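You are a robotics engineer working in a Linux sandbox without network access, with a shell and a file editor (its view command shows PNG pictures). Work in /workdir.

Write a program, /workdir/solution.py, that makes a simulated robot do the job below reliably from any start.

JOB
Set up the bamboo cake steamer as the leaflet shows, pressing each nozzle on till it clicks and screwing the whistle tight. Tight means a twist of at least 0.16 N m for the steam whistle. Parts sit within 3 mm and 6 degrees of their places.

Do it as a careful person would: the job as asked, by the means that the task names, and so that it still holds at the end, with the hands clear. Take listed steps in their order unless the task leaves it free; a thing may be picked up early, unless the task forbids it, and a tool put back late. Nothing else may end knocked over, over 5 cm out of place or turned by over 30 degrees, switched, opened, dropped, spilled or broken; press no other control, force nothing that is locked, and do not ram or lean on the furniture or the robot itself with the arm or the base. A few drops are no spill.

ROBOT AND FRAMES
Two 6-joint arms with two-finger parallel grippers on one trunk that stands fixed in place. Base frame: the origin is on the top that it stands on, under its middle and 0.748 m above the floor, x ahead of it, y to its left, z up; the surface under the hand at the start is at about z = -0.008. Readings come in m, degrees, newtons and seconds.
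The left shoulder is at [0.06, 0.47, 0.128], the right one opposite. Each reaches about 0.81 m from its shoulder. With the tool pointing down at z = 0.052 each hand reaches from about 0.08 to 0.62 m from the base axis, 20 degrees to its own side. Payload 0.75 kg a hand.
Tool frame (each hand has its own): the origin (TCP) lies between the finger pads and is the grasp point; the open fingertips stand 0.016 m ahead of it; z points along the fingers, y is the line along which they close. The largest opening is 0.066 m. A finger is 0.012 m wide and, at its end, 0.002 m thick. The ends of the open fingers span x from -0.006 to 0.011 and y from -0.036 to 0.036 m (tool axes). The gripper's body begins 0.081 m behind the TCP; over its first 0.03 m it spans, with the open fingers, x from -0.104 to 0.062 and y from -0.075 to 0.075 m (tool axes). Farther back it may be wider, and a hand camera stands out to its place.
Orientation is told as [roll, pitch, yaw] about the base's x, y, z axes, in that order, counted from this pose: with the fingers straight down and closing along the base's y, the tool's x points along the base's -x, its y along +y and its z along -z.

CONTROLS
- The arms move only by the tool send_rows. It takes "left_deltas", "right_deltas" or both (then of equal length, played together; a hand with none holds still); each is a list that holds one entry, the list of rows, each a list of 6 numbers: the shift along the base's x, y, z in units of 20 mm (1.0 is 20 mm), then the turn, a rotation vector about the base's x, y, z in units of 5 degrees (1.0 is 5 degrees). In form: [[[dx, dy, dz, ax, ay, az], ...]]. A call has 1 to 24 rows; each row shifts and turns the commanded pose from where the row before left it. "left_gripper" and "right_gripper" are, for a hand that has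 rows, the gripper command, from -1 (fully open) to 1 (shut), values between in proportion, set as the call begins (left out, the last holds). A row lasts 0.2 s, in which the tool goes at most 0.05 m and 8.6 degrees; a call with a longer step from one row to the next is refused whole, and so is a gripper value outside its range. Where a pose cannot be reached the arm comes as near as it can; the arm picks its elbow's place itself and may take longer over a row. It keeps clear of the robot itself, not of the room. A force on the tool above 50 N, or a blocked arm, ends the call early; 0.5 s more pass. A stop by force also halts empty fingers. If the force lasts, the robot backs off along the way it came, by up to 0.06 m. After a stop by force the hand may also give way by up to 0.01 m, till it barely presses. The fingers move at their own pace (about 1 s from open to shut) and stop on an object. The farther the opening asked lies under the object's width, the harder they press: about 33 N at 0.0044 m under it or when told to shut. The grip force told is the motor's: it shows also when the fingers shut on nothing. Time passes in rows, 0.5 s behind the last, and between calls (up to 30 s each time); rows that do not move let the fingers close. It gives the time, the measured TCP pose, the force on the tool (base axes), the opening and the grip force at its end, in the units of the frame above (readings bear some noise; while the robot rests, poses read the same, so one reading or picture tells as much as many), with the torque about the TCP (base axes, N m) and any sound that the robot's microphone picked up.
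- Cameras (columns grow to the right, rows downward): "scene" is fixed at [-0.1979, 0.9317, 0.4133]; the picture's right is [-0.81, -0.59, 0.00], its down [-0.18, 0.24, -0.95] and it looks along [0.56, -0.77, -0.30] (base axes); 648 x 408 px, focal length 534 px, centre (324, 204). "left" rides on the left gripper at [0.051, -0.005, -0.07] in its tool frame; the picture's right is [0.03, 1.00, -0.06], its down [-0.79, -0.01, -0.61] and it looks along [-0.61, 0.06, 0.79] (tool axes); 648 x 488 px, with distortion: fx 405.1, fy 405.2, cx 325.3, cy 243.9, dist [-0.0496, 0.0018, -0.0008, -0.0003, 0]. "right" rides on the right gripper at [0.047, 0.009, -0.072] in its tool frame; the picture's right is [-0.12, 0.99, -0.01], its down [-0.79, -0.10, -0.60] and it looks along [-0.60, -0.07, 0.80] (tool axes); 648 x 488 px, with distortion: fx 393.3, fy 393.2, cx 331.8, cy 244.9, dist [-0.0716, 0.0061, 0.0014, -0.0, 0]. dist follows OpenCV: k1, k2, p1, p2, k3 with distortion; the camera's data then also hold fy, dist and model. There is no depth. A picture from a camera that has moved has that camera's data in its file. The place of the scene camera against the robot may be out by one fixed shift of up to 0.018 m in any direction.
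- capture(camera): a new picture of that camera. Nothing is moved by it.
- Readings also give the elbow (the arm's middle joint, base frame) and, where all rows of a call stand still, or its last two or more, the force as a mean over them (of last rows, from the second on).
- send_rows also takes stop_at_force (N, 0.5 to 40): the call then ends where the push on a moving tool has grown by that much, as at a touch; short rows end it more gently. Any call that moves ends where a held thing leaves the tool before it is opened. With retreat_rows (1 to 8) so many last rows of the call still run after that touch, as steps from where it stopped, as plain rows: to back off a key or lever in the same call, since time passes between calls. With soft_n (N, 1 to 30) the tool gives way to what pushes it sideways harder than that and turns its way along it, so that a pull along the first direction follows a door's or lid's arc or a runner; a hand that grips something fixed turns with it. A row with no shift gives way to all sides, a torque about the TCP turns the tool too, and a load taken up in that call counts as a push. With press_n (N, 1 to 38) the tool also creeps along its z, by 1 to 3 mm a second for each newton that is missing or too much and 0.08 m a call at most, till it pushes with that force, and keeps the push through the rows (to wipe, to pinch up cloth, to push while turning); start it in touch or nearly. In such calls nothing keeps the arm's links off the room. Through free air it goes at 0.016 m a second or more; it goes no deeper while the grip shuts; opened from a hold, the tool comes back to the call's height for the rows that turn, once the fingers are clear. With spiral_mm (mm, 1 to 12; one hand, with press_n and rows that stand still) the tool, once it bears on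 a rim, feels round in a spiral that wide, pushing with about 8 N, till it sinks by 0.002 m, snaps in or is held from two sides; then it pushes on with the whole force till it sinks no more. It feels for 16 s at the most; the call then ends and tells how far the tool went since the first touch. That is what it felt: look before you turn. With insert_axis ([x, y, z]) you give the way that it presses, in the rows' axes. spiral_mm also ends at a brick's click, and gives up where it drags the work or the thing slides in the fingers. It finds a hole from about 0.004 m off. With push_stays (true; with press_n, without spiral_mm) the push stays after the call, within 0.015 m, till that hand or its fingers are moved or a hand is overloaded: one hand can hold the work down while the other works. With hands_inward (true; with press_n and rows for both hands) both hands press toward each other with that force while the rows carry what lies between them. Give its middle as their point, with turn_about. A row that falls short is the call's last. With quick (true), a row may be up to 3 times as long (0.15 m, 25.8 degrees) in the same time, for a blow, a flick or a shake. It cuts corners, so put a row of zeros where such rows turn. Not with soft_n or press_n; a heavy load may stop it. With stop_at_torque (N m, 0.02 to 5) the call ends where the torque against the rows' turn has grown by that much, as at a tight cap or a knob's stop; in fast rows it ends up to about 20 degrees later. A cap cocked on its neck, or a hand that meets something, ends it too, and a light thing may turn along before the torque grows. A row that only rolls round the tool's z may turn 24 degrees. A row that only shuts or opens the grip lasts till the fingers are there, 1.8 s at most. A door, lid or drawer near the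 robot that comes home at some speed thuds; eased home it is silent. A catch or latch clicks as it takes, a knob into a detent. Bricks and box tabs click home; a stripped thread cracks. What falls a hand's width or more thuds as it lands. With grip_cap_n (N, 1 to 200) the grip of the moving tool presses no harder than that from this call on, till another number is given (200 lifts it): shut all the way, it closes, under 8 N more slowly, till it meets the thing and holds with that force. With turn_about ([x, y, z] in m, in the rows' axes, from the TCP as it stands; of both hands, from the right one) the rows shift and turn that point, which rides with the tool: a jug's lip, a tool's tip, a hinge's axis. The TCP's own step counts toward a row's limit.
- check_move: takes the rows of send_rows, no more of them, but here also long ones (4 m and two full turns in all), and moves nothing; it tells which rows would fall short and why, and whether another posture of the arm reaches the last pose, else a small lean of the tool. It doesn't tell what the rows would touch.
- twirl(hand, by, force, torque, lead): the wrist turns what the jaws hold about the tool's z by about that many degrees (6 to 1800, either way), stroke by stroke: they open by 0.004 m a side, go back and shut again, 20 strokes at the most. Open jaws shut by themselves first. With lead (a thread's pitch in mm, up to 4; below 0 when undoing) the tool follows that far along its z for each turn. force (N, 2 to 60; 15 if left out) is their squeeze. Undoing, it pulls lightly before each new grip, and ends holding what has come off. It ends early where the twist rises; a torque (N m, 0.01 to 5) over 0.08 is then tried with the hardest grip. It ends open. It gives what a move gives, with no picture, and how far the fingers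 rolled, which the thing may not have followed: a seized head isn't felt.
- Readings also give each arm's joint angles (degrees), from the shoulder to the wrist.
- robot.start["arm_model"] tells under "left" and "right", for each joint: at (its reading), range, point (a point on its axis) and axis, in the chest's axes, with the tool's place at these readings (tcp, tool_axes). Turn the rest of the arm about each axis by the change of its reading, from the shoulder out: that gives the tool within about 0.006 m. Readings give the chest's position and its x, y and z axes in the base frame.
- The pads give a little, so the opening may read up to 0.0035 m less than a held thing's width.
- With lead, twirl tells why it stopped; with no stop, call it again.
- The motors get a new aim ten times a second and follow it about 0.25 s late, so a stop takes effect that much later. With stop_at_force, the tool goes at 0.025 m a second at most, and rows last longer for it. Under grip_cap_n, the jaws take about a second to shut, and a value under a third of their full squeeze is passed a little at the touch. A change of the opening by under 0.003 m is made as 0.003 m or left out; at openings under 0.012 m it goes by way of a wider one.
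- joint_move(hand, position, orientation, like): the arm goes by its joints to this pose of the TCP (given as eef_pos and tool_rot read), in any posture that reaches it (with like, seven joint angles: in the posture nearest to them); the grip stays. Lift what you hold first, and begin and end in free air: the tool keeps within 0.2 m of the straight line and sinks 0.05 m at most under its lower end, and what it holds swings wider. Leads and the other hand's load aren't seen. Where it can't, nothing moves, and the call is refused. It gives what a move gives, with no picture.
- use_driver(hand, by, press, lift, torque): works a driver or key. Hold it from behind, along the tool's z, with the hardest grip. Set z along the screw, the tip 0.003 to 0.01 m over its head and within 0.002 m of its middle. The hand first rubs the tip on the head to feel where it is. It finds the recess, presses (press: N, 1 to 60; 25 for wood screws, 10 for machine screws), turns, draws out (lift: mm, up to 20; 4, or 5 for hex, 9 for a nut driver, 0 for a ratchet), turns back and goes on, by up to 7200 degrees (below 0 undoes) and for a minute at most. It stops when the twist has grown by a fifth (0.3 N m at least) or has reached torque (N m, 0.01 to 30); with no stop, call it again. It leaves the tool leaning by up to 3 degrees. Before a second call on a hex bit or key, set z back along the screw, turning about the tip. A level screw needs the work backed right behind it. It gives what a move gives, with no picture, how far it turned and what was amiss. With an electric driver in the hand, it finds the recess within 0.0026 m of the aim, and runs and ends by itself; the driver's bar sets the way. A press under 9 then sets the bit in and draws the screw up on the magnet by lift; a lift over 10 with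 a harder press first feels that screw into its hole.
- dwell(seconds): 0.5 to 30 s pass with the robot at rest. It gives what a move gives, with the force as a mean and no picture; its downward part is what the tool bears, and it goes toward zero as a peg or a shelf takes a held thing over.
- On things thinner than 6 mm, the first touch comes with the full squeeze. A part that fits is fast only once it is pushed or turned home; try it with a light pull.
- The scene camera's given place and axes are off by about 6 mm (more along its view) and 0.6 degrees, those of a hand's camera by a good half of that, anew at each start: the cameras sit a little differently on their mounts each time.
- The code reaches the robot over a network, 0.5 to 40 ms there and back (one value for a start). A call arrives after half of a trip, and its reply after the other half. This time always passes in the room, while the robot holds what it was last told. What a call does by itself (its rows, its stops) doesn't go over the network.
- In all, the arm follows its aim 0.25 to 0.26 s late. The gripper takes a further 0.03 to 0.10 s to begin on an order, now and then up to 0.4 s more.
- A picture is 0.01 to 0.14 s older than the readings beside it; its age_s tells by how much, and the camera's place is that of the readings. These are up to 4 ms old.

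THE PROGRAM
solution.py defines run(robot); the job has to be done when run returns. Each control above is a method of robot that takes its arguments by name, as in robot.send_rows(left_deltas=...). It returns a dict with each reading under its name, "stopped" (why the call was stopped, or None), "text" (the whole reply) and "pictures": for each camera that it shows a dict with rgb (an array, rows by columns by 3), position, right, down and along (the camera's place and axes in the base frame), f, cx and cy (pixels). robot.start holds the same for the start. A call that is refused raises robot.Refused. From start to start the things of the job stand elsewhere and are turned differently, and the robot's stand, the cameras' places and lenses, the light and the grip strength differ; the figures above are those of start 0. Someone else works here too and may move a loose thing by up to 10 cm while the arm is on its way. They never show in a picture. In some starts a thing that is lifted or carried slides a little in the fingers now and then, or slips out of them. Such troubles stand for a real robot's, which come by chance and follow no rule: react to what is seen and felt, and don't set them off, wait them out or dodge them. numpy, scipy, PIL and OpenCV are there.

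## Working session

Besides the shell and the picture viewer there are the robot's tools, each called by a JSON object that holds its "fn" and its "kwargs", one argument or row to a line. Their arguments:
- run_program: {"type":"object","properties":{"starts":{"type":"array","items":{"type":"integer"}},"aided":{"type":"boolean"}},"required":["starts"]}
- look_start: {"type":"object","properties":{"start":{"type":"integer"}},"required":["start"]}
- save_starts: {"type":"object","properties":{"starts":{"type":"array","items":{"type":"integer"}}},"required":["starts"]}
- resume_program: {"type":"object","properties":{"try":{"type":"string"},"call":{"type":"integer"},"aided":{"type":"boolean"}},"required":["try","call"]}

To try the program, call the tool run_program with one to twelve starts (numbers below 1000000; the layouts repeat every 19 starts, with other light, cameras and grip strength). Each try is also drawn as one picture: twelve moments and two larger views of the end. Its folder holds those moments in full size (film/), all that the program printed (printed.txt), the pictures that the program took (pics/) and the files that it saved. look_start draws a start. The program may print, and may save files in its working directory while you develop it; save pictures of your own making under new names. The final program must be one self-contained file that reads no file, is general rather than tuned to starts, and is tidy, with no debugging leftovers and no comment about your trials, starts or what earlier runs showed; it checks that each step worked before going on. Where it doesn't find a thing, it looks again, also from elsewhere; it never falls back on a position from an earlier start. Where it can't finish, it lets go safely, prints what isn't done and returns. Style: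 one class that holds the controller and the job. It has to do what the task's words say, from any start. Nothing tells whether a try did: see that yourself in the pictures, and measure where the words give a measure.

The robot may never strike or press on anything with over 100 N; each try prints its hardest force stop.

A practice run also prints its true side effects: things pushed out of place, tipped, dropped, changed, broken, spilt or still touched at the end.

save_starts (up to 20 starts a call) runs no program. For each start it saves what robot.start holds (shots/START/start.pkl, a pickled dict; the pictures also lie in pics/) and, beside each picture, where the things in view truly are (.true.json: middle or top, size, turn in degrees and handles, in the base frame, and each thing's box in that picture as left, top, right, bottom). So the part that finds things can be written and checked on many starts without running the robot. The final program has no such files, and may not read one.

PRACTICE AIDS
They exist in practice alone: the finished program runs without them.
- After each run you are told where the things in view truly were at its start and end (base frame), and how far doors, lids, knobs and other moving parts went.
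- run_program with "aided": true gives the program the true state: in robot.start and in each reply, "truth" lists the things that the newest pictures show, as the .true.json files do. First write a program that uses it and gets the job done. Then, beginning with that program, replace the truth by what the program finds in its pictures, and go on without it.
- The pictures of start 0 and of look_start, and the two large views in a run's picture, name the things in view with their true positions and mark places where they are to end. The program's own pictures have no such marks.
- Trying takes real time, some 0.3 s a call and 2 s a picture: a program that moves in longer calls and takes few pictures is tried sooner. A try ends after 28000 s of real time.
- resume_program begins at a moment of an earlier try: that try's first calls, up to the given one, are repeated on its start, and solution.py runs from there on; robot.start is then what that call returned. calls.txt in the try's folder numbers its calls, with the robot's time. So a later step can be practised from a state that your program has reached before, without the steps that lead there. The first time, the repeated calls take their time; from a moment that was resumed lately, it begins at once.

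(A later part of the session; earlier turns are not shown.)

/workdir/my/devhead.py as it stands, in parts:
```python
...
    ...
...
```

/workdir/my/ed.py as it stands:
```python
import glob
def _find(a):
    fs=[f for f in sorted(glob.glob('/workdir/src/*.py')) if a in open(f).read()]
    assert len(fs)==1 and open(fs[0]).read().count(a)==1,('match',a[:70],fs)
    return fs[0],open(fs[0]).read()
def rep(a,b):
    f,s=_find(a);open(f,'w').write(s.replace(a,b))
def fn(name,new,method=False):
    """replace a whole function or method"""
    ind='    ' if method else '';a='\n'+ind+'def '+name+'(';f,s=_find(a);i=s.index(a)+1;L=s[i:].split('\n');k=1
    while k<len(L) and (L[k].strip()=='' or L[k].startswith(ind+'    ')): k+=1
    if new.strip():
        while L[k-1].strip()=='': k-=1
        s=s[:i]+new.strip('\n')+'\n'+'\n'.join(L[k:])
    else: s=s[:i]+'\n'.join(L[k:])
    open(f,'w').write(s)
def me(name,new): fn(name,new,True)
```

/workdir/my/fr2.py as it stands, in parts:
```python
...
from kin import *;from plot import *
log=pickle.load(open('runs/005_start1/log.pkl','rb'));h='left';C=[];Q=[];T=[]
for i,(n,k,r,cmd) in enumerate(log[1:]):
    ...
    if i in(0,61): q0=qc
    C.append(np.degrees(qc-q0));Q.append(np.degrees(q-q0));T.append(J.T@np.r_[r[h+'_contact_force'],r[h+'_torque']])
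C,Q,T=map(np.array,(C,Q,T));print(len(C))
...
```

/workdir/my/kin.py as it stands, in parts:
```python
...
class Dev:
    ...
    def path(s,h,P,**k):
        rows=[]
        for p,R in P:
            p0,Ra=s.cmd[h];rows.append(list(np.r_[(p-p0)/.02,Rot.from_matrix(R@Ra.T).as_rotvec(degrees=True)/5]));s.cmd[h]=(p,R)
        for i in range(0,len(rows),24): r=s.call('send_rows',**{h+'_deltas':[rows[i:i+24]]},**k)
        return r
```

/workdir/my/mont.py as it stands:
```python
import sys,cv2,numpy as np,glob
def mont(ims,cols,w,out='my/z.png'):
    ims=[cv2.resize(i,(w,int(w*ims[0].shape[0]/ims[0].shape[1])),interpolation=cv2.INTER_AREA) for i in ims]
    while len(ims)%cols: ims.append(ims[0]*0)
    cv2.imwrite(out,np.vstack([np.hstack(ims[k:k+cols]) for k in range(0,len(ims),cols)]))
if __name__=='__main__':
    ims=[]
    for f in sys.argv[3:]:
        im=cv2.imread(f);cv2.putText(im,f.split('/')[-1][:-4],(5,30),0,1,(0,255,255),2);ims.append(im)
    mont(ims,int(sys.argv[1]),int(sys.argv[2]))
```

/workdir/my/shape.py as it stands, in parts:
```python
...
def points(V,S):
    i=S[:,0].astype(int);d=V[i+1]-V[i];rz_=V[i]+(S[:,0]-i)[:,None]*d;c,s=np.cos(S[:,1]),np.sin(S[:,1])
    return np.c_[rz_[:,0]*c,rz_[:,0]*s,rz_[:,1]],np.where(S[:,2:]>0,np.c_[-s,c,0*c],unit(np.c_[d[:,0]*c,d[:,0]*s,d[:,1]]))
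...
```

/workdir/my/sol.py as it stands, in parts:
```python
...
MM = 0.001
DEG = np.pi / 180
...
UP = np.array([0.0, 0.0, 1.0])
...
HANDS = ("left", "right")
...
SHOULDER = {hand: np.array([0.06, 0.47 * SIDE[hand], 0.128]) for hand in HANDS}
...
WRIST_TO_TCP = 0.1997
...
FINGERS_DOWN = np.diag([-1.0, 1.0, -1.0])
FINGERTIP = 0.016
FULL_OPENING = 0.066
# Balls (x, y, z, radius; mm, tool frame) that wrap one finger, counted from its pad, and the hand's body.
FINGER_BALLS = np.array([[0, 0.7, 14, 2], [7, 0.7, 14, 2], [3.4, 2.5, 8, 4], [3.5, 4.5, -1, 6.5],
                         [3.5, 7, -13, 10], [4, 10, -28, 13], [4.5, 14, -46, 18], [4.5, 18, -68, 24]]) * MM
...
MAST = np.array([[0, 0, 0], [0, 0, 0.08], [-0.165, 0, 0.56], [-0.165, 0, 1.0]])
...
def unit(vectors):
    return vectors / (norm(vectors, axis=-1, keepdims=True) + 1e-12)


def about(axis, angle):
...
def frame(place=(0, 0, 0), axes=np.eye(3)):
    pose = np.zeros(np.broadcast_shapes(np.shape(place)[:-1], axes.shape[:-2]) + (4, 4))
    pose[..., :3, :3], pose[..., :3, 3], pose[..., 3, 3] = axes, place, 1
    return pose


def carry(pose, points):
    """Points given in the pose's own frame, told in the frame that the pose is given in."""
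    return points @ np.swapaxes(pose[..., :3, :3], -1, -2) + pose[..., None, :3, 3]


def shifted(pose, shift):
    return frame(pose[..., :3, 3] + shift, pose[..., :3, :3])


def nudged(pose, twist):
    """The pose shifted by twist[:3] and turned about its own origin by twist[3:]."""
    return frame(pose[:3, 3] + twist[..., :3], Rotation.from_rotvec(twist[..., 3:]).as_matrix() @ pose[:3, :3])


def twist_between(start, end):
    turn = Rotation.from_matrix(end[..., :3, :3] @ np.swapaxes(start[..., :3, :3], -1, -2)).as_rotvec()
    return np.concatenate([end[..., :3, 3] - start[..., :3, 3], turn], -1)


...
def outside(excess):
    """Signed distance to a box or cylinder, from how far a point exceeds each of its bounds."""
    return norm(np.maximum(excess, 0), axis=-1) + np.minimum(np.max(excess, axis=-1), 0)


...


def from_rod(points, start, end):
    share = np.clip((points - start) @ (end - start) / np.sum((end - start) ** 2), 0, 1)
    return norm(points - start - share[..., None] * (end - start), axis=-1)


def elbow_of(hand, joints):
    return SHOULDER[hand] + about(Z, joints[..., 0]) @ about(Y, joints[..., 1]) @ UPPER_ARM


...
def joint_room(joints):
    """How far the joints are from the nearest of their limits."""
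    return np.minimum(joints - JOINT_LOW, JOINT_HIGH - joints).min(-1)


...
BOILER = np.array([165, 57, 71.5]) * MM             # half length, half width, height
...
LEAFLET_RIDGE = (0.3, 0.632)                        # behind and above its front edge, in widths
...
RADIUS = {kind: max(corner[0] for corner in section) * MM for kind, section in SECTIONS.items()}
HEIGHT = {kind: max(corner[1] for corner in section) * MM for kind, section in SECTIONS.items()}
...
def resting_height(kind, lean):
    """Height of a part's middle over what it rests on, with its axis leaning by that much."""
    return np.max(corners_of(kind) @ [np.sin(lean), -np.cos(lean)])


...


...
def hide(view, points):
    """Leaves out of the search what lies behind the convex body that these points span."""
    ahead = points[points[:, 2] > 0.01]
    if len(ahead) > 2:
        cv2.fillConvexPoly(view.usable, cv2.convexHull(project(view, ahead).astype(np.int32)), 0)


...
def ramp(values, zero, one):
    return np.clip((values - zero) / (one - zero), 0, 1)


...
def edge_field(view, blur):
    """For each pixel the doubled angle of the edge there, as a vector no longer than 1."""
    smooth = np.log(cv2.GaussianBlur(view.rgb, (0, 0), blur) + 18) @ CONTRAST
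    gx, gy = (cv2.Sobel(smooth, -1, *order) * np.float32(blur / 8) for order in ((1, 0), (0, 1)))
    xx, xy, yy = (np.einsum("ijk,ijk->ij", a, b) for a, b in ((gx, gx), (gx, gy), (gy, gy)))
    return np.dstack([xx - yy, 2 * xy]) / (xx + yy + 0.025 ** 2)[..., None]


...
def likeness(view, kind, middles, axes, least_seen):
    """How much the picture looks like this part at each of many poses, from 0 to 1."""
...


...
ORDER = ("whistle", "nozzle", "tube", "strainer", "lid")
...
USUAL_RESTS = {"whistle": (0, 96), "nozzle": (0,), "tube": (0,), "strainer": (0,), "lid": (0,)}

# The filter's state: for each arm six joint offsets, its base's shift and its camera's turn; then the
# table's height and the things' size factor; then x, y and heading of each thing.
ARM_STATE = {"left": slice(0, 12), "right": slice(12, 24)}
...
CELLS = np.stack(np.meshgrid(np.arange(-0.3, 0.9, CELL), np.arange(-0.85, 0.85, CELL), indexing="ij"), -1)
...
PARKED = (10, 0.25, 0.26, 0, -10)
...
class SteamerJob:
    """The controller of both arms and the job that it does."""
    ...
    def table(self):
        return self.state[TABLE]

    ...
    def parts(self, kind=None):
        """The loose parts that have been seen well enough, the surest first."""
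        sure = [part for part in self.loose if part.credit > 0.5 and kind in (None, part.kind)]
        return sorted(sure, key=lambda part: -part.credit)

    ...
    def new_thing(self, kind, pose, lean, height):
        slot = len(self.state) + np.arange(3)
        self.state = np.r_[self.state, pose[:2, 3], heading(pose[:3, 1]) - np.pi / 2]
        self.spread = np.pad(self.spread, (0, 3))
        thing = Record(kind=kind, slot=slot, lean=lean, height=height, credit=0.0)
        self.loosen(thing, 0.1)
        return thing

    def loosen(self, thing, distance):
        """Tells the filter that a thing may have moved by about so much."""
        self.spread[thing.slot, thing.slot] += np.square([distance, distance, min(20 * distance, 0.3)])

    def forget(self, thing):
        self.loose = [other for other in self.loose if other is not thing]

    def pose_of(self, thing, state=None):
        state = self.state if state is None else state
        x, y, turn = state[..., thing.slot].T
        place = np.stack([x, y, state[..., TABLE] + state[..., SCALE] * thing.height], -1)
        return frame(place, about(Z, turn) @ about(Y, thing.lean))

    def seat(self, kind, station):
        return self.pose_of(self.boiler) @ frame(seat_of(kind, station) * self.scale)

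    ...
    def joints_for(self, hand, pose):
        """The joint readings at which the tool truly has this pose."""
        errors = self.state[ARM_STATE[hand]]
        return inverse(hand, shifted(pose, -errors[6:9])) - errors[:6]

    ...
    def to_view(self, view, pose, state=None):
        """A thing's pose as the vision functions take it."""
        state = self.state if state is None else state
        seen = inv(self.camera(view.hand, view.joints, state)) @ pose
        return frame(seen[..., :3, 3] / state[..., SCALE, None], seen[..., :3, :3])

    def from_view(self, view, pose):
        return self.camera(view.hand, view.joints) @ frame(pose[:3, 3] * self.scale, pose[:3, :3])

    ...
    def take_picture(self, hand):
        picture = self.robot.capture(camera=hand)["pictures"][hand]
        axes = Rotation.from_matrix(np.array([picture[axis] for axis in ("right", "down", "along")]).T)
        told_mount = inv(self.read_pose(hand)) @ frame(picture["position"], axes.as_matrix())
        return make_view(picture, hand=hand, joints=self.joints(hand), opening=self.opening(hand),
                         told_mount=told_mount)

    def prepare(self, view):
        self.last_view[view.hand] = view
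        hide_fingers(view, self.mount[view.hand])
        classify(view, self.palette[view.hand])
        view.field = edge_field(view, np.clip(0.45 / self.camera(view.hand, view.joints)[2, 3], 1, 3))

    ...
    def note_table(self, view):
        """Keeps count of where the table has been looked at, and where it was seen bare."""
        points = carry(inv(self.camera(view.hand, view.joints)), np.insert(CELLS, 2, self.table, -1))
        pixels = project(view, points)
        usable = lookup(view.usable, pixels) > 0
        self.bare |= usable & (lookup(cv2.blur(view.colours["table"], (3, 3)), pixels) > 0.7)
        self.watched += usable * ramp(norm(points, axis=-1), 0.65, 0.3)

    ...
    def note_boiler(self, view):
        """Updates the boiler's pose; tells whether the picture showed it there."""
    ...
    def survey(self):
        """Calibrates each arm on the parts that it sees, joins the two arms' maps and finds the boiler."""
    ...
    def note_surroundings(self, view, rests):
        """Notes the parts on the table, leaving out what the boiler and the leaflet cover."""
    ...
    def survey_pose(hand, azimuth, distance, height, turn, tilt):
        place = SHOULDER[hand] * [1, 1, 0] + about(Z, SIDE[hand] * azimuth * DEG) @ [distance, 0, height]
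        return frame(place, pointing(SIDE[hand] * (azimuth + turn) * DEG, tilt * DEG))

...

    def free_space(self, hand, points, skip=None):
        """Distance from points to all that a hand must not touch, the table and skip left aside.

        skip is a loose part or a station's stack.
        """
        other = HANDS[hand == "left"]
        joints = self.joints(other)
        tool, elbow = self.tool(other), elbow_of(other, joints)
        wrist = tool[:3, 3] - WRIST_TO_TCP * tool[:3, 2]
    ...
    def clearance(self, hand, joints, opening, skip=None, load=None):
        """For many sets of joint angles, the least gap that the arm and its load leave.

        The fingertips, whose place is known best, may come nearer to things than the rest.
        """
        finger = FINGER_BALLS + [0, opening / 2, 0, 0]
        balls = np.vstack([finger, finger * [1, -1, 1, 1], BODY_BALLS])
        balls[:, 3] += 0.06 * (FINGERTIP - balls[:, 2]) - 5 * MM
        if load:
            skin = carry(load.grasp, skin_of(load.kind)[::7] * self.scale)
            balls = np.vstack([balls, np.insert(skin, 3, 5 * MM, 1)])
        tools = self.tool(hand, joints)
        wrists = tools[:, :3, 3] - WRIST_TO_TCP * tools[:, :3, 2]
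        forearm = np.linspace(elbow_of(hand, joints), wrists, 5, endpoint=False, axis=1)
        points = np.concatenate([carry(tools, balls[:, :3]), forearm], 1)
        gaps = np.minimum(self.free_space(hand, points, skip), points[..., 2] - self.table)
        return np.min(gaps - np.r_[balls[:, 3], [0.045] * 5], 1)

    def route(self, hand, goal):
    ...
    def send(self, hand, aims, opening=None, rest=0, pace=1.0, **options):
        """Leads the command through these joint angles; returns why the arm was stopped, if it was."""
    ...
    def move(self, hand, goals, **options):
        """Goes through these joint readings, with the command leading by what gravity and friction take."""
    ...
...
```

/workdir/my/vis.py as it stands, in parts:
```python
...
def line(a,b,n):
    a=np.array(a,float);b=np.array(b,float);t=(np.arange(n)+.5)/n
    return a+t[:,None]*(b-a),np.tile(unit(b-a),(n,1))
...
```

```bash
                lead = np.where(abs(goal - joints) > 0.06 * DEG, needed, lead)
            aims.append(goal + sag + lead)
            joints = goal
        return self.send(hand, aims, **options)

    def travel(self, hand, pose, **options):
        """Goes to a pose through free air."""
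        if self.aim[hand] is None:
            self.regain_aim(hand)
        return self.move(hand, self.route(hand, self.joints_for(hand, pose)), rest=1, **options)

E
python - <<'E'
import sys;sys.path.insert(0,'my')
from ed import *
rep('from scipy.spatial','from scipy.sparse.csgraph import dijkstra\nfrom scipy.spatial')
rep('FINGERS_DOWN = np','JOINT_WEIGHT = np.array([0.5, 0.5, 0.35, 0.2, 0.2, 0.1])     # about how far a radian moves the hand\nFINGERS_DOWN = np')
rep('def from_rod(','''def from_cylinder(points, radius, half_height):
    return outside(np.stack([np.hypot(points[..., 0], points[..., 1]) - radius, abs(points[..., 2]) - half_height], -1))


def from_rod(''')
rep('''    skin = np.concatenate([revolved(corner, np.arange(24) * 15 * DEG) for corner in corners])
''','''    skin = skin_of(kind)
''')
rep('def straight(','''@lru_cache(maxsize=None)
def skin_of(kind):
    return np.concatenate([revolved(corner, np.arange(24) * 15 * DEG) for corner in corners_of(kind)])


def straight(''')
rep('''    return Record(pose=pose, quality=quality, seen=seen, rows=rows * np.sqrt(weights)[:, None])
''','''    return Record(view=view, pose=pose, quality=quality, seen=seen, rows=rows * np.sqrt(weights)[:, None])


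def freedoms(pose, shifts, turns):
    """Twists along (metres) and about (degrees) the axes of a pose, as columns."""
    return np.kron(np.eye(2), pose[:3, :3]) * np.r_[shifts, np.array(turns) * DEG]


def fit_part(view, kind, pose, freedom):
    fit = fit_pose(view, lambda eye: round_edges(kind, eye), pose, freedom, 3 * MM * view.focal[0] / norm(pose[:3, 3]))
    score = likeness(view, kind, fit.pose[None, :3, 3], fit.pose[None, :3, 2], 0.2)[0]
    fit.kind, fit.merit = kind, np.sqrt(fit.quality * max(score, 0))
    return fit
''')
rep('def jointly_likeliest(','''def twin_misfit(first, second, state):
    """How far apart two entries of the filter are that may be the same thing."""
    return (state[..., first.slot[:2]] - state[..., second.slot[:2]]) / (1.5 * MM)


def jointly_likeliest(''')
E
cat > my/devhead.py <<'E'

# ---- dev wrapper
import pickle as _pk, time as _tm, traceback as _tb, base64 as _b64, zlib as _zl, sys as _sys
np.set_printoptions(suppress=True,linewidth=200,precision=1)
class Logged:
    def __init__(s,robot):
        s.r=robot;s.start=robot.start;s.Refused=robot.Refused;s.log=[('start',{},s.strip(robot.start),None)];s.job=None;s.n0=0;s.snaps={}
    def strip(s,r):
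        r=dict(r);r['pictures']={c:{k:v for k,v in p.items() if k!='rgb'} for c,p in r.get('pictures',{}).items()};return r
    def __getattr__(s,n):
        def call(**k):
            if n=='capture': s.snap()
            r=getattr(s.r,n)(**k);f=_sys._getframe(1);st=[]
            while f and f.f_code.co_name!='run': st.append(f.f_code.co_name);f=f.f_back
            s.log.append((n,k,s.strip(r),dict(aim=dict(s.job.aim),stack=[x for x in st[::-1] if x not in('command','w','main')],state=s.job.state[:26].copy())));return r
        return call
    def n(s): return s.n0+len(s.log)-1
    def snap(s,tag=None):
        d={k:v for k,v in s.job.__dict__.items() if k not in('robot','reading','last_view')}
        d['watched']=d['watched'].astype(np.float16)
        d['last_view']={h:Record(**{k:getattr(v,k) for k in('usable','focal','centre','lens','opening','hand','joints')}) for h,v in s.job.last_view.items()}
        s.snaps[s.n() if tag is None else (tag,s.n())]=_zl.compress(_pk.dumps(d),1)
_LOG=open('dev.txt','w');_R=None
def note(*a): print('[%d]'%_R.n(),*a,file=_LOG,flush=True)
def run(robot):
    global _R
    R=_R=Logged(robot);J=R.job=SteamerJob(R);t=_tm.process_time()
    if RESUME:
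        R.n0=RESUME[0];J.__dict__.update(_pk.loads(_zl.decompress(_b64.b64decode(RESUME[1]))));J.watched=J.watched.astype(float)
    try: main(J)
    except Exception: print(_tb.format_exc()[-900:])
    R.snap('end');print('calls',R.n(),'cpu %.0f'%(_tm.process_time()-t))
    _pk.dump(R.log,open('log.pkl','wb'));_pk.dump(R.snaps,open('snaps.pkl','wb'))
RESUME=None
E
cat > my/mk.py <<'E'
"""mk.py main_file [run_dir call] -> solution.py with dev wrapper"""
import sys,glob,pickle,base64
s=''.join(open(f).read() for f in sorted(glob.glob('/workdir/src/[0-9]*.py')));open('/workdir/my/sol.py','w').write(s)
if sys.argv[1]!='final':
    s+=open('/workdir/my/devhead.py').read()+open('/workdir/my/hooks.py').read()+open(sys.argv[1]).read()
    if len(sys.argv)>2:
        S=pickle.load(open(sys.argv[2]+'/snaps.pkl','rb'));n=int(sys.argv[3]);k=[k for k in S if isinstance(k,tuple) and k[1]==n] or [n]
        s+='\nRESUME=(%d,%r)\n'%(n,base64.b64encode(S[k[0]]))
compile(s,'s','exec');open('/workdir/solution.py','w').write(s)
E
touch my/hooks.py
cat > my/m1.py <<'E'
def main(J):
    J.survey()
    print([len(J.parts(k)) for k in ORDER],round(J.scale,3),J.boiler and J.state[J.boiler.slot]*[1000,1000,1/DEG],J.room.leaflet_width,J.room.leaflet_front*1000,J.room.high*1000,J.room.low*1000)
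E
python my/mk.py my/m1.py
```

```text
(no output)
```

{"fn": "run_program", "kwargs": {
  "starts": [112],
  "aided": true
}}

```text
start 112: the program ran to its end; ended at 66 s after 58 calls; force stops 0; side effects: none; picture: runs/008_start112/film.png
truly, at the start (base frame, m): cake boiler middle [0.315, -0.144, 0.04], turned 17.0 degrees; bamboo tube middle [0.463, -0.248, 0.03], turned -167.0 degrees; tube strainer middle [0.212, 0.095, 0.018], turned -175.0 degrees; tube lid middle [0.611, -0.351, 0.01], turned -129.0 degrees; bamboo tube middle [0.336, 0.222, 0.03], turned 0.0 degrees; tube strainer middle [0.163, 0.364, 0.018], turned 63.0 degrees; bamboo tube middle [0.461, 0.245, 0.03], turned 5.0 degrees; tube strainer middle [0.244, 0.365, 0.018], turned 55.0 degrees; tube lid middle [0.427, -0.434, 0.01], turned -38.0 degrees; tube lid middle [0.39, 0.057, 0.01], turned 118.0 degrees; steam nozzle middle [0.208, -0.286, 0.008], turned 16.0 degrees; steam nozzle middle [0.369, -0.289, 0.008], turned -109.0 degrees; steam nozzle middle [0.304, -0.336, 0.008], turned -66.0 degrees; steam nozzle middle [0.369, -0.474, 0.008], turned -154.0 degrees; steam whistle middle [0.194, -0.393, 0.008], turned 84.0 degrees; leaflet middle [0.633, -0.05, 0.131], turned -91.0 degrees
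truly, at the end (base frame, m): cake boiler middle [0.315, -0.144, 0.04], turned 17.0 degrees; bamboo tube middle [0.463, -0.248, 0.03], turned -167.0 degrees; tube strainer middle [0.212, 0.095, 0.018], turned -175.0 degrees; tube lid middle [0.611, -0.351, 0.01], turned -129.0 degrees; bamboo tube middle [0.336, 0.222, 0.03], turned 0.0 degrees; tube strainer middle [0.163, 0.364, 0.018], turned 63.0 degrees; tube lid middle [0.524, 0.382, 0.01], turned 29.0 degrees; bamboo tube middle [0.461, 0.245, 0.03], turned 5.0 degrees; tube lid middle [0.427, -0.434, 0.01], turned -38.0 degrees; bamboo tube middle [0.134, -0.324, 0.03], turned -124.0 degrees; tube strainer middle [0.269, 0.06, 0.018], turned 107.0 degrees; tube lid middle [0.39, 0.057, 0.01], turned 118.0 degrees; steam nozzle middle [0.208, -0.286, 0.008], turned 16.0 degrees; steam nozzle middle [0.369, -0.289, 0.008], turned -109.0 degrees; steam nozzle middle [0.304, -0.336, 0.008], turned -66.0 degrees; steam nozzle middle [0.369, -0.474, 0.008], turned -154.0 degrees
[1, 4, 4, 4, 4] 0.978 [ 320.  -140.1   17.8] 0.43 [533.6 -41.1] [736.9 594.6] [ -55.9 -666.1]
calls 58 cpu 20
```

```bash
cd /workdir && cat >> src/5_motion.py <<'E'
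    def glide(self, hand, pose, **options):
        """Goes to a pose nearby, slowly and in a straight line."""
        start = self.tool(hand)
        twist = twist_between(start, pose)
        shares = np.linspace(0, 1, int(max(norm(twist[:3]) / 0.015, norm(twist[3:]) / (7.5 * DEG))) + 2)[1:]
        return self.move(hand, self.joints_for(hand, nudged(start, shares[:, None] * twist)), **options)

    def settle(self, hand, pose, sideways, upright, tries=4, point=PAD):
        """Glides to a pose and corrects till this point of the tool misses by less than so much."""
        for _ in range(tries):
            stopped = self.glide(hand, pose)
            miss = (carry(pose, point) - carry(self.tool(hand), point))[0]
            if stopped or (norm(miss[:2]) < sideways and abs(miss[2]) < upright):
                break
        return miss

    def set_grip(self, hand, opening):
        self.send(hand, [], opening=opening, rest=1)

    def withdraw(self, hand, opening):
        """Lets go and draws the hand back along its fingers."""
        self.set_grip(hand, opening)
        self.held[hand] = None
        self.glide(hand, self.tool(hand) @ frame(-STAND_OFF * UP), rest=1)

E
cat > src/6_plan.py <<'E'
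    # ------------------------------------------------------------------ planning

    def grasps(self, kind):
        """The ways to hold a part: each grip at each pitch, with the part's pose in the tool frame."""
        grasps = []
        for number, (level, radius, most_pitch) in enumerate(GRIPS[kind]):
            for pitch in np.arange(-most_pitch, most_pitch + 1, 5) * DEG:
                pose = frame(PAD, about(Y, pitch) @ FINGERS_DOWN) @ frame((HEIGHT[kind] / 2 - level * MM) * self.scale * UP)
                width = 2 * radius * MM * self.scale
                grasps.append(Record(kind=kind, grasp=pose, width=width, for_fitting=number == 0,
                                     opening=min(width + 16 * MM, FULL_OPENING)))
        return grasps

    def reach(self, hand, place, grasps, skip=None, easy_tilt=40):
        """For each grasp the cost and the tool pose of the best way to hold a part at this place."""
        rolls = frame(axes=about(Z, np.arange(0, 360, 15) * DEG))
        tools = place @ rolls @ inv(np.array([grasp.grasp for grasp in grasps]))[:, None]
        costs = np.full(tools.shape[:2], np.inf)
        tilts = np.arccos(np.clip(-tools[..., 2, 2], -1, 1)) / DEG
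        possible = (tilts < 65) & (abs(tools[..., 2, 1]) < 0.15)
        possible[possible] = joint_room(self.joints_for(hand, tools[possible])) > 0
        if possible.any():
            poses = tools[possible]
            joints = self.joints_for(hand, np.array(
                [poses @ frame(-share * STAND_OFF * UP) for share in (0, 0.5, 1)] + [shifted(poses, LIFT * UP)]))
            opening = max(grasp.opening for grasp in grasps)
            gap = self.clearance(hand, joints.reshape(-1, 6), opening, skip).reshape(4, -1).min(0)
            room = joint_room(joints).min(0)
            cost = ((tilts[possible] / easy_tilt) ** 2 + 2 * ramp(gap, 18 * MM, 5 * MM) ** 2
                    + ramp(room, 20 * DEG, 0) ** 2 + 0.1 * joints[0, :, 3] ** 2 + 0.05 * joints[0, :, 5] ** 2)
            costs[possible] = np.where((gap > 5 * MM) & (room > 0), cost, np.inf)
        return costs.min(1), tools[np.arange(len(grasps)), costs.argmin(1)]

    def free_spots(self, part):
        """Roomy places on the table, chiefly where both arms reach."""
        cells = CELLS[::3, ::3][self.bare[::3, ::3]]
        local = cells @ self.room.axes[:2, :2]
        cells = cells[np.all((local > self.room.low + 0.07) & (local < self.room.high - 0.07), 1)]
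        room = self.free_space(np.insert(cells, 2, self.table + 0.015, 1), part)
        distance = np.max([norm(cells - SHOULDER[hand][:2], axis=1) for hand in HANDS], 0)
        merit = np.where(room > 0.04, np.minimum(room, 0.11) - 0.3 * np.maximum(distance, 0.55), -np.inf)
        spots = []
        while len(spots) < 14 and merit.max() > -np.inf:
            spots.append(cells[merit.argmax()])
            merit[norm(cells - spots[-1], axis=1) < 0.06 + 0.005 * len(spots)] = -np.inf
        return spots

    def plan(self, part, station):
        """The first leg of the cheapest way from a part's place to its station, if need be by the table."""
        kind, grasps = part.kind, self.grasps(part.kind)

        def stop(place, lean, **how):
            costs, tools = zip(*[self.reach(hand, place, grasps, **how) for hand in HANDS])
            return Record(place=place, lean=lean, costs=np.array(costs), tools=np.array(tools))

        stops = [stop(self.pose_of(part), part.lean, skip=part),
                 stop(self.seat(kind, station) @ frame(ENTRY[kind] * self.scale * UP * (kind == "strainer")), 0.0,
                      skip=self.stacks[station], easy_tilt=EASY_TILT[kind])]
        stops[1].costs[:, [not grasp.for_fitting for grasp in grasps]] = np.inf
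        if np.min(stops[0].costs + stops[1].costs) > LEG_COST:
            for spot, lean in product(self.free_spots(part), np.array(RESTS[kind][:2 if part.lean else 1]) * DEG):
                middle = [*spot, self.table + resting_height(kind, lean) * self.scale]
                stops += [stop(frame(middle, about(Z, turn * DEG) @ about(Y, lean)), lean, skip=part)
                          for turn in range(0, 360, 45 if lean else 360)]
        costs = np.array([stop.costs.ravel() for stop in stops])
        places = np.array([stop.place[:3, 3] for stop in stops])
        legs = np.min(costs[:, None] + costs, -1) + LEG_COST + 0.5 * norm(places[:, None] - places, axis=-1)
        after = dijkstra(legs, indices=1, return_predecessors=True)[1][0]
        if after < 0:
            return None
        arm, number = np.unravel_index(np.argmin(costs[0] + costs[after]), stops[0].costs.shape)
        return Record(hand=HANDS[arm], hold=grasps[number], pick=stops[0].tools[arm, number],
                      by_way_of=stops[after] if after > 1 else None)

E
cat > src/7_job.py <<'E'
    # ------------------------------------------------------------------ handling

    def look(self, hand, rests=USUAL_RESTS):
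        """Takes a picture and notes all that it shows."""
        view = self.take_picture(hand)
        self.prepare(view)
        drift = np.arange(ARM_STATE[hand].start, ARM_STATE[hand].start + 6)
        self.spread[drift, drift] += (0.04 * DEG) ** 2
        if self.held[hand]:
            view.load_seen = self.note_load(view, self.held[hand])
        view.boiler_seen = self.note_boiler(view)
        view.parts = self.note_surroundings(view, rests)
        self.note_table(view)
        return view

    def note_load(self, view, load):
        """Measures how the part sits in the fingers; tells whether it was seen there."""
        tool = self.tool(view.hand, view.joints)
        slips = np.array(list(product(np.arange(-9, 9.1, 1.5) * MM, [0], np.arange(-9, 15.1, 1.5) * MM,
                                      [0], np.arange(-20, 21, 4) * DEG, [0])))
        poses = self.to_view(view, tool @ nudged(frame(PAD), slips) @ frame(-PAD) @ load.grasp)
        field, view.field = view.field, edge_field(view, 3.5)
        scores = likeness(view, load.kind, poses[:, :3, 3], poses[:, :3, 2], 0.2)
        best = np.argmax(scores - 2 * norm(slips[:, :3], axis=1) - 0.2 * abs(slips[:, 4]))
        fit = fit_part(view, load.kind, poses[best],
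                       freedoms(self.to_view(view, tool), [2 * MM, 0.7 * MM, 2 * MM], [0.7, 3, 0.7]))
        view.field = field
        hide(view, carry(fit.pose, 1.08 * skin_of(load.kind)))
        if fit.merit > 0.35:
            load.grasp = inv(tool) @ self.from_view(view, fit.pose)
        return fit.merit > 0.35

    def park(self, hand):
        pose = self.survey_pose(hand, *PARKED)
        if norm(self.tool(hand)[:3, 3] - pose[:3, 3]) > 0.05:
            self.travel(hand, pose)

    def pick(self, part, leg):
        """Looks at the part from close by and takes it; tells whether it is in the hand."""
        hand, hold, planned = leg.hand, leg.hold, self.pose_of(part)
        self.park(HANDS[hand == "left"])
        self.travel(hand, leg.pick @ frame(-STAND_OFF * UP), opening=max(hold.opening, 0.05))
        self.loosen(part, 3 * MM)
        if not any(part is seen for seen in self.look(hand).parts):
            part.credit -= 0.8
            return False
        place = self.pose_of(part)
        if np.sin(part.lean) < 0.01:
            place[:3, :3] = planned[:3, :3]
        pose = place @ inv(planned) @ leg.pick
        self.glide(hand, pose @ frame(-0.025 * UP), opening=hold.opening)
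        self.settle(hand, pose, 1.2 * MM, 1.5 * MM)
        self.set_grip(hand, 0)
        if not -4.5 * MM < self.opening(hand) - hold.width < 2 * MM:
            self.withdraw(hand, hold.opening)
            self.loosen(part, 0.01)
            return False
        self.forget(part)
        hold.grasp = shifted(hold.grasp, ((inv(self.tool(hand)) @ pose @ hold.grasp) - hold.grasp)[:3, 3] * [1, 0, 1])
        self.held[hand] = hold
        self.glide(hand, shifted(self.tool(hand), LIFT * UP), rest=1)
        return True

    def tool_for(self, hand, place, near):
        """The tool pose, close to a given one, that has the held part at this place and along its axis."""
        load = near @ self.held[hand].grasp
        turn = Rotation.align_vectors(place[:3, 2], load[:3, 2])[0].as_matrix()
        return frame(place[:3, 3], turn @ load[:3, :3]) @ inv(self.held[hand].grasp)

    def bring(self, hand, place, skip=None):
        """Carries the held part to over a place and looks at both; returns the tool pose that puts it there."""
        costs, tools = self.reach(hand, place, [self.held[hand]], skip)
        self.travel(hand, shifted(tools[0], LIFT * UP))
        view = self.look(hand)
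        return self.tool_for(hand, place, tools[0])

    def put_down(self, hand, place, lean):
        hold = self.held[hand]
        pose = self.bring(hand, place)
        self.glide(hand, shifted(pose, 8 * MM * UP))
        self.glide(hand, shifted(pose, -2 * MM * UP))
        self.withdraw(hand, hold.opening)
        self.loose.append(self.new_thing(hold.kind, place, lean, resting_height(hold.kind, lean)))
        self.look(hand)

E
python - <<'E'
import sys;sys.path.insert(0,'my')
from ed import *
rep('FULL_OPENING = 0.066\n','FULL_OPENING = 0.066\nPAD = np.array([3, 0, 11]) * MM         # where parts are gripped, in the tool frame\n')
rep('''
# The filter's state''','''RESTS = {"whistle": (0, 96), "nozzle": (0, 90, 180), "tube": (0, 90), "strainer": (0, 106), "lid": (0, 128)}
# Where a part can be gripped: height and radius (mm) and how far from its top the hand may come
# (degrees). The first grip is the one by which it is fitted.
GRIPS = {"whistle": [(9, 12.9, 180), (41, 8.6, 110)],
         "nozzle": [(18, 14.35, 60), (6.5, 22.05, 180)],
         "tube": [(55, 19.7, 120)],
         "strainer": [(37, 5, 100), (6.5, 14.2, 180)],
         "lid": [(20, 7.25, 75), (8, 20.65, 180)]}
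# How far over its seat a part meets what it is to be put on or into.
ENTRY = {"whistle": 12.8 * MM, "nozzle": 12 * MM, "tube": 11.55 * MM, "strainer": 55.65 * MM, "lid": 7.15 * MM}
EASY_TILT = {"whistle": 8, "nozzle": 22, "tube": 30, "strainer": 30, "lid": 35}      # of the hand, in degrees
LEG_COST = 1.5          # of setting a part down and taking it again, against awkward poses
STAND_OFF = 0.07        # from where the hand looks at a part
LIFT = 0.04

# The filter's state''')
me('free_space','''
    def free_space(self, points, skip=None):
        """Distance from points to all that stands on or by the table but skip, a part or a station's stack."""
        gaps = [from_rod(points, a, b) - radius for a, b, radius in zip(MAST, MAST[1:], (0.04, 0.03, 0.03))]
        gaps += [outside(abs(points - [0.01, 0.47 * side, 0]) - [0.16, 0.105, 0.02]) for side in (1, -1)]
        cylinders = [(MAST[0], 0.056, 0.035)] + [(SHOULDER[hand] * [1, 1, 0], 0.085, 0.17) for hand in HANDS]
        if self.room:
            room, width = self.room, self.room.leaflet_width
            local = points @ room.axes - [*room.leaflet_front, self.table]
            face = unit(np.array([-LEAFLET_RIDGE[1], 0, LEAFLET_RIDGE[0]]))
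            gaps.append(room.high[0] - points @ room.axes[:, 0])
            gaps.append(np.maximum.reduce([local @ face, abs(local[..., 1]) - width / 2,
                                           local[..., 2] - LEAFLET_RIDGE[1] * width]) - 5 * MM)
        if self.boiler:
            half = BOILER * [1, 1, 0.5] * self.scale
            gaps.append(outside(abs(carry(inv(self.pose_of(self.boiler)), points) + half * UP) - half))
            cylinders += [(self.seat(kind, station)[:3, 3], RADIUS[kind] * self.scale, HEIGHT[kind] * self.scale / 2)
                          for station, stack in enumerate(self.stacks) if stack is not skip for kind in stack]
        for part in self.parts():
            if part is not skip:
                pose, radius, half = self.pose_of(part), RADIUS[part.kind], HEIGHT[part.kind] / 2
                gaps.append(from_cylinder(carry(inv(pose), points), radius * self.scale, half * self.scale))
        return np.minimum.reduce(gaps + [from_cylinder(points - middle, *size) for middle, *size in cylinders])

    def from_arm(self, hand, points):
        tool, elbow = self.tool(hand), elbow_of(hand, self.joints(hand))
        links = [SHOULDER[hand], elbow, tool[:3, 3] - WRIST_TO_TCP * tool[:3, 2], tool[:3, 3]]
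        return np.minimum.reduce([from_rod(points, a, b) - radius
                                  for a, b, radius in zip(links, links[1:], (0.07, 0.07, 0.12))])
''')
rep('''        gaps = np.minimum(self.free_space(hand, points, skip), points[..., 2] - self.table)
        return np.min(gaps - np.r_[balls[:, 3], [0.045] * 5], 1)
''','''        radii = np.r_[balls[:, 3], [0.045] * 5]
        over_table = points[..., 2] - self.table + 12 * MM * (radii < 4 * MM)
        gaps = [self.free_space(points, skip), self.from_arm(HANDS[hand == "left"], points), over_table]
        return np.min(np.minimum.reduce(gaps) - radii, 1)
''')
E
cat > my/hooks.py <<'E'
def hook(name,after):
    f=getattr(SteamerJob,name)
    def w(J,*a,**k):
        pre=after(J,*a,**k);next(pre);r=f(J,*a,**k)
        try: pre.send(r)
        except StopIteration: pass
        return r
    setattr(SteamerJob,name,w)
def _settle(J,h,pose,*a,**k):
    n=_R.n();r=yield;note('settle',_R.n()-n,r*1000,'rot',twist_between(J.tool(h),pose)[3:]/DEG)
def _plan(J,part,st):
    _R.snap('plan');t=_tm.time();r=yield
    note('PLAN',part.kind,J.state[part.slot]*[1000,1000,1/DEG],round(part.lean/DEG),'st',st,r and (r.hand,'tilt %.0f'%(np.arccos(-r.pick[2,2].clip(-1,1))/DEG),r.by_way_of and (r.by_way_of.place[:2,3]*1000,round(r.by_way_of.lean/DEG))),'%.1fs'%(_tm.time()-t))
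def _load(J,v,load):
    g=load.grasp;r=yield;note('load',r,'merit %.2f'%_fits[-1].merit,twist_between(g,inv(J.tool(v.hand,v.joints))@J.from_view(v,_fits[-1].pose))/np.repeat([MM,DEG],3),'w %.1f/%.1f'%(v.opening*1000,load.width*1000))
def _look(J,h,*a,**k):
    b=J.state[J.boiler.slot];v=yield;note('look',h[0],'boiler',v.boiler_seen,(J.state[J.boiler.slot]-b)*[1000,1000,1/DEG],' '.join(p.kind[:3] for p in v.parts),[len(J.parts(k)) for k in ORDER])
def _cmd(J,c,**k):
    r=yield
    if r['stopped']: note('STOPPED',r['stopped'])
_fits=[];_fp=fit_part
def fit_part(*a):
    _fits[:]=[_fp(*a)];return _fits[-1]
for _n,_f in(('settle',_settle),('plan',_plan),('note_load',_load),('look',_look),('command',_cmd)): hook(_n,_f)
E
cat > my/m2.py <<'E'
def fetch(J,kind,st):
    for _ in range(5):
        part=min(J.parts(kind),key=lambda p:norm(J.pose_of(p)[:3,3]-J.seat(kind,st)[:3,3]));leg=J.plan(part,st)
        if not J.pick(part,leg): note('pick failed');continue
        J.look(leg.hand)
        if leg.by_way_of: J.put_down(leg.hand,leg.by_way_of.place,leg.by_way_of.lean)
        else: return leg.hand
def main(J):
    J.survey()
    h=fetch(J,'whistle',4)
    e=lambda:shifted(J.seat('whistle',4),ENTRY['whistle']*J.scale*UP)
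    pose=J.bring(h,e(),J.stacks[4]);pose=J.tool_for(h,e(),pose)
    J.glide(h,shifted(pose,.015*UP));J.settle(h,shifted(pose,.004*UP),.5*MM,2*MM)
    J.look(h)
E
python my/mk.py my/m2.py; cat > my/tab.py <<'E'
import sys,pickle;sys.path.insert(0,'my')
from sol import *
np.set_printoptions(suppress=True,linewidth=220,precision=1)
log=pickle.load(open(sys.argv[1]+'/log.pkl','rb'));a,b=int(sys.argv[2]),int(sys.argv[3]);n0=len(open(sys.argv[1]+'/calls.txt').readlines())-len(log)+1
J=SteamerJob(Record(start=log[0][2]))
for i,(n,k,r,d) in enumerate(log):
    if i and a<=i+n0<=b:
        if n=='capture': print(i+n0,'capture');continue
        h=k.get('hand') or ('left' if 'left_deltas' in k else 'right');J.reading=r;J.state=d['state']
        print(i+n0,'/'.join(d['stack'][-4:-1] if len(d['stack'])>1 else d['stack']).replace('/move',''),h[0],J.tool(h)[:3,3]*1000,'F',r[h+'_contact_force'],'Tz',r[h+'_torque'][2],'w%.1f'%(J.opening(h)*1000),r[h+'_finger_force'],('lead %s'%((d['aim'][h]-J.joints(h))/DEG).round(1) if d['aim'][h] is not None and 'l' in sys.argv[4:] else ''),r.get('sound') or '',r['stopped'] or '')
E
```

```text
(no output)
```

{"fn": "run_program", "kwargs": {
  "starts": [100],
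  "aided": true
}}

```text
start 100: the program ran to its end; ended at 152 s after 102 calls; force stops 0; side effects: putu whistle is still touched; picture: runs/009_start100/film.png
truly, at the start (base frame, m): cake boiler middle [0.316, 0.061, 0.045], turned -93.0 degrees; bamboo tube middle [0.389, 0.303, 0.034], turned 35.0 degrees; tube strainer middle [0.402, -0.005, 0.022], turned 103.0 degrees; tube lid middle [0.198, 0.062, 0.014], turned 176.0 degrees; bamboo tube middle [0.388, -0.277, 0.034], turned 126.0 degrees; tube strainer middle [0.42, 0.063, 0.022], turned 128.0 degrees; bamboo tube middle [0.315, -0.291, 0.034], turned 86.0 degrees; tube strainer middle [0.183, 0.366, 0.022], turned 151.0 degrees; tube lid middle [0.418, -0.21, 0.014], turned 16.0 degrees; bamboo tube middle [0.265, 0.54, 0.034], turned -137.0 degrees; tube strainer middle [0.421, 0.181, 0.022], turned 47.0 degrees; tube lid middle [0.342, 0.408, 0.014], turned -34.0 degrees; steam nozzle middle [0.21, 0.218, 0.012], turned 96.0 degrees; steam nozzle middle [0.227, -0.195, 0.012], turned -70.0 degrees; steam nozzle middle [0.535, -0.15, 0.012], turned -25.0 degrees; steam nozzle middle [0.271, -0.436, 0.012], turned -109.0 degrees
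truly, at the end (base frame, m): cake boiler middle [0.316, 0.061, 0.045], turned -93.0 degrees; bamboo tube middle [0.389, 0.303, 0.034], turned 35.0 degrees; tube strainer middle [0.402, -0.005, 0.022], turned 103.0 degrees; tube lid middle [0.198, 0.062, 0.014], turned 176.0 degrees; bamboo tube middle [0.388, -0.277, 0.034], turned 126.0 degrees; tube strainer middle [0.42, 0.063, 0.022], turned 128.0 degrees; tube lid middle [0.248, -0.344, 0.014], turned 41.0 degrees; bamboo tube middle [0.315, -0.291, 0.034], turned 86.0 degrees; tube strainer middle [0.183, 0.366, 0.022], turned 151.0 degrees; tube lid middle [0.418, -0.21, 0.014], turned 16.0 degrees; bamboo tube middle [0.265, 0.54, 0.034], turned -137.0 degrees; tube strainer middle [0.421, 0.181, 0.022], turned 47.0 degrees; tube lid middle [0.342, 0.408, 0.014], turned -34.0 degrees; steam nozzle middle [0.21, 0.218, 0.012], turned 96.0 degrees; steam nozzle middle [0.227, -0.195, 0.012], turned -70.0 degrees; steam nozzle middle [0.535, -0.15, 0.012], turned -25.0 degrees
calls 102 cpu 42
```

```bash
cd /workdir && cat runs/009*/dev.txt
```

```text
[58] PLAN whistle [ 159.8  -96.8 -105.7] 96 st 4 ('right', 'tilt 1', (array([ 180., -130.]), 96)) 8.2s
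[60] look r boiler False [-0.  0.  0.] noz lid whi [1, 4, 4, 4, 4]
[62] settle 1 [ 0.6  0.1 -0.7] rot [ 0.2 -0.1  0.2]
[65] load True merit 0.64 [ 0.8 -0.5 -2.2  0.   1.3 -0.4] w 26.7/26.3
[65] look r boiler False [0. 0. 0.] lid [0, 4, 4, 4, 4]
[67] load True merit 0.65 [-0.3  0.   0.6 -0.  -0.7  0.1] w 26.7/26.3
[67] look r boiler False [0. 0. 0.]  [0, 4, 4, 4, 4]
[72] look r boiler False [-0.1 -0.1 -0. ] noz whi [1, 4, 4, 4, 4]
[72] PLAN whistle [ 182.5 -133.7 -181.5] 96 st 4 ('right', 'tilt 46', (array([ 180., -130.]), 0)) 8.2s
[74] look r boiler False [-0.1 -0.1 -0. ] noz whi [1, 4, 4, 4, 4]
[76] settle 1 [-0.3 -0.8  1. ] rot [ 0.1  0.2 -0.2]
[79] load True merit 0.61 [ 5.2 -0.1 -8.7  0.5  6.2  0.5] w 17.5/17.5
[79] look r boiler False [-0. -0.  0.] noz [0, 4, 4, 4, 4]
[82] load True merit 0.64 [ 7.4 -0.7 -0.5  0.2 15.8  0.1] w 17.5/17.5
[82] look r boiler False [-0.1 -0.1 -0. ] noz [0, 4, 4, 4, 4]
[87] look r boiler False [ 0. -0. -0.] whi [1, 4, 4, 4, 4]
[87] PLAN whistle [ 162.2 -131.1    1.2] 0 st 4 ('right', 'tilt 0', None) 0.7s
[89] look r boiler False [ 0. -0.  0.] whi lid [1, 4, 4, 4, 4]
[91] settle 1 [ 0.1 -0.1 -0.7] rot [0.1 0.1 0.7]
[94] load True merit 0.74 [ 1.9 -0.4 -2.9 -0.3 -2.  -0. ] w 26.4/26.3
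[94] look r boiler False [-0.  0.  0.] lid [0, 4, 4, 4, 4]
[96] load True merit 0.68 [-0.1  0.   0.2 -0.   0.1  0. ] w 26.4/26.3
[96] look r boiler False [-0.  0.  0.] lid [0, 4, 4, 4, 4]
[101] settle 4 [ 0.3  0.5 -0.7] rot [ 0.2 -0.1  0. ]
[102] load True merit 0.71 [ 0.1 -0.  -0.1 -0.   0.   0. ] w 26.4/26.3
[102] look r boiler False [0. 0. 0.]  [0, 4, 4, 4, 4]
```

```bash
cd /workdir && cat > my/pics.sh <<'E'
d=$(ls -d /workdir/runs/$1* | head -1); c=$2; w=$3; shift 3; f=""; for n in "$@"; do f="$f $(ls $d/pics/$(printf %03d $n)_*.png)"; done; python /workdir/my/mont.py $c $w $f
E
sh my/pics.sh 009 4 440 60 65 74 79 82 87 94 102; python my/tab.py runs/009_start100 74 102 l
```

```text
74 capture
75 pick/glide r [ 147.7 -132.9   38.6] F [-1.1, 0.4, 2.2] Tz -0.04 w33.3 0.1 lead [ 5.4 -3.3 -3.1  4.2  7.3 -2. ]  
76 settle/glide r [ 166.3 -132.4   20.6] F [0.1, 1.7, 1.0] Tz -0.08 w33.3 0.0 lead [ 2.8 -2.5 -0.7  2.6  3.5 -1.5]  
77 fetch/pick/set_grip r [ 166.6 -132.4   20.3] F [-0.5, 1.5, 0.9] Tz -0.09 w17.5 32.8 lead [-0.1 -0.3  0.3 -0.3 -0.1  0.1]  
78 pick/glide r [ 166.8 -132.9   58.2] F [-0.1, 0.0, -3.4] Tz 0.01 w17.5 32.8 lead [-0.   5.2  1.9 -3.6 -4.6  6.9]  
79 capture
80 bring/travel r [ 174.4 -128.4   80.5] F [-0.9, 1.0, 1.1] Tz -0.08 w17.5 33.0 lead [  2.3   2.2   0.6  -2.4   0.7 187.2]  
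81 bring/travel r [ 174.4 -128.4   80.4] F [-0.1, 0.3, 1.1] Tz -0.08 w17.5 33.8 lead [  2.3   2.2   0.6  -2.5   0.8 187.6]  
82 capture
83 put_down/glide r [ 174.2 -128.3   50.6] F [-0.6, -2.9, 18.6] Tz 0.07 w17.5 32.8 lead [  6.6   0.   -0.  -13.3   9.8  13.1]  
84 put_down/glide r [ 172.5 -127.1   41.7] F [2.0, -3.1, 22.9] Tz -0.01 w17.5 32.7 lead [ 0.2 -0.2 -0.1  0.7  1.  -1.1]  
85 put_down/withdraw/set_grip r [ 166.8 -132.6   25.8] F [0.7, -1.0, 1.0] Tz 0.03 w33.7 0.8 lead [-0.1 -0.2  0.1 -0.1 -0.2 -0.1]  
86 withdraw/glide r [ 134.3 -128.6   86.4] F [1.1, 0.7, -2.3] Tz 0.06 w33.7 0.0 lead [ -5.5   6.1   5.6  -5.1 -12.9   3.3]  
87 capture
88 pick/travel r [ 163.6 -126.8   95.6] F [-0.3, -0.2, 0.6] Tz 0.05 w50.5 0.0 lead [ 19.5  -1.1   5.1 -29.7   0.3 -69.5]  
89 capture
90 pick/glide r [ 163.2 -126.2   47.3] F [1.3, 0.7, 1.6] Tz 0.04 w42.6 0.1 lead [-0.1 -4.6 -4.2 -0.1  8.4  0.2]  
91 settle/glide r [ 162.9 -128.2   22.6] F [0.6, 1.7, 2.0] Tz -0.03 w42.6 0.1 lead [-0.1 -2.9 -1.3  0.2  3.6 -0.3]  
92 fetch/pick/set_grip r [ 163.  -128.3   21.2] F [0.5, 0.5, 9.8] Tz 0.02 w26.4 32.8 lead [-0.  -0.3  0.5 -0.2 -0.5  0. ]  
93 pick/glide r [ 163.2 -128.4   57.7] F [0.7, -0.7, -3.7] Tz -0.01 w26.4 33.5 lead [-0.2  3.4  3.6  0.3 -7.9 -0.2]  
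94 capture
95 bring/travel r [313.7 -74.8 151.6] F [-3.0, -4.1, -1.0] Tz 0.01 w26.4 32.8 lead [ 16.  -17.7  41.7  -0.2 -27.9  -3.8]  
96 capture
97 glide r [316.  -75.3 124.5] F [1.4, 1.0, 1.3] Tz -0.02 w26.4 33.0 lead [-0.1 -0.9 -4.2  0.4  4.6  0.2]  
98 settle/glide r [314.2 -74.8 112.7] F [1.0, 1.0, 2.3] Tz 0.0 w26.4 32.9 lead [-0.2 -0.7 -1.4 -0.3  1.5 -0. ]  
99 settle/glide r [313.8 -75.5 111.4] F [1.6, 2.5, -1.2] Tz -0.04 w26.4 32.9 lead [ 0.1 -0.4  0.3 -0.  -0.4  0.2]  
100 settle/glide r [314.5 -76.8 113.1] F [-0.6, -0.5, -1.3] Tz 0.03 w26.4 33.5 lead [ 0.1 -1.8  0.8  0.2 -1.  -0.2]  
101 settle/glide r [313.8 -76.3 113.1] F [0.9, 0.9, -1.1] Tz 0.02 w26.4 33.1 lead [ 0.1 -1.8 -0.6 -0.3 -0.2  0.1]  
102 capturels: cannot access '/workdir/runs/009_start100/pics/065_*.png': No such file or directory
ls: cannot access '/workdir/runs/009_start100/pics/074_*.png': No such file or directory
ls: cannot access '/workdir/runs/009_start100/pics/082_*.png': No such file or directory
ls: cannot access '/workdir/runs/009_start100/pics/094_*.png': No such file or directory
ls: cannot access '/workdir/runs/009_start100/pics/102_*.png': No such file or directory
```

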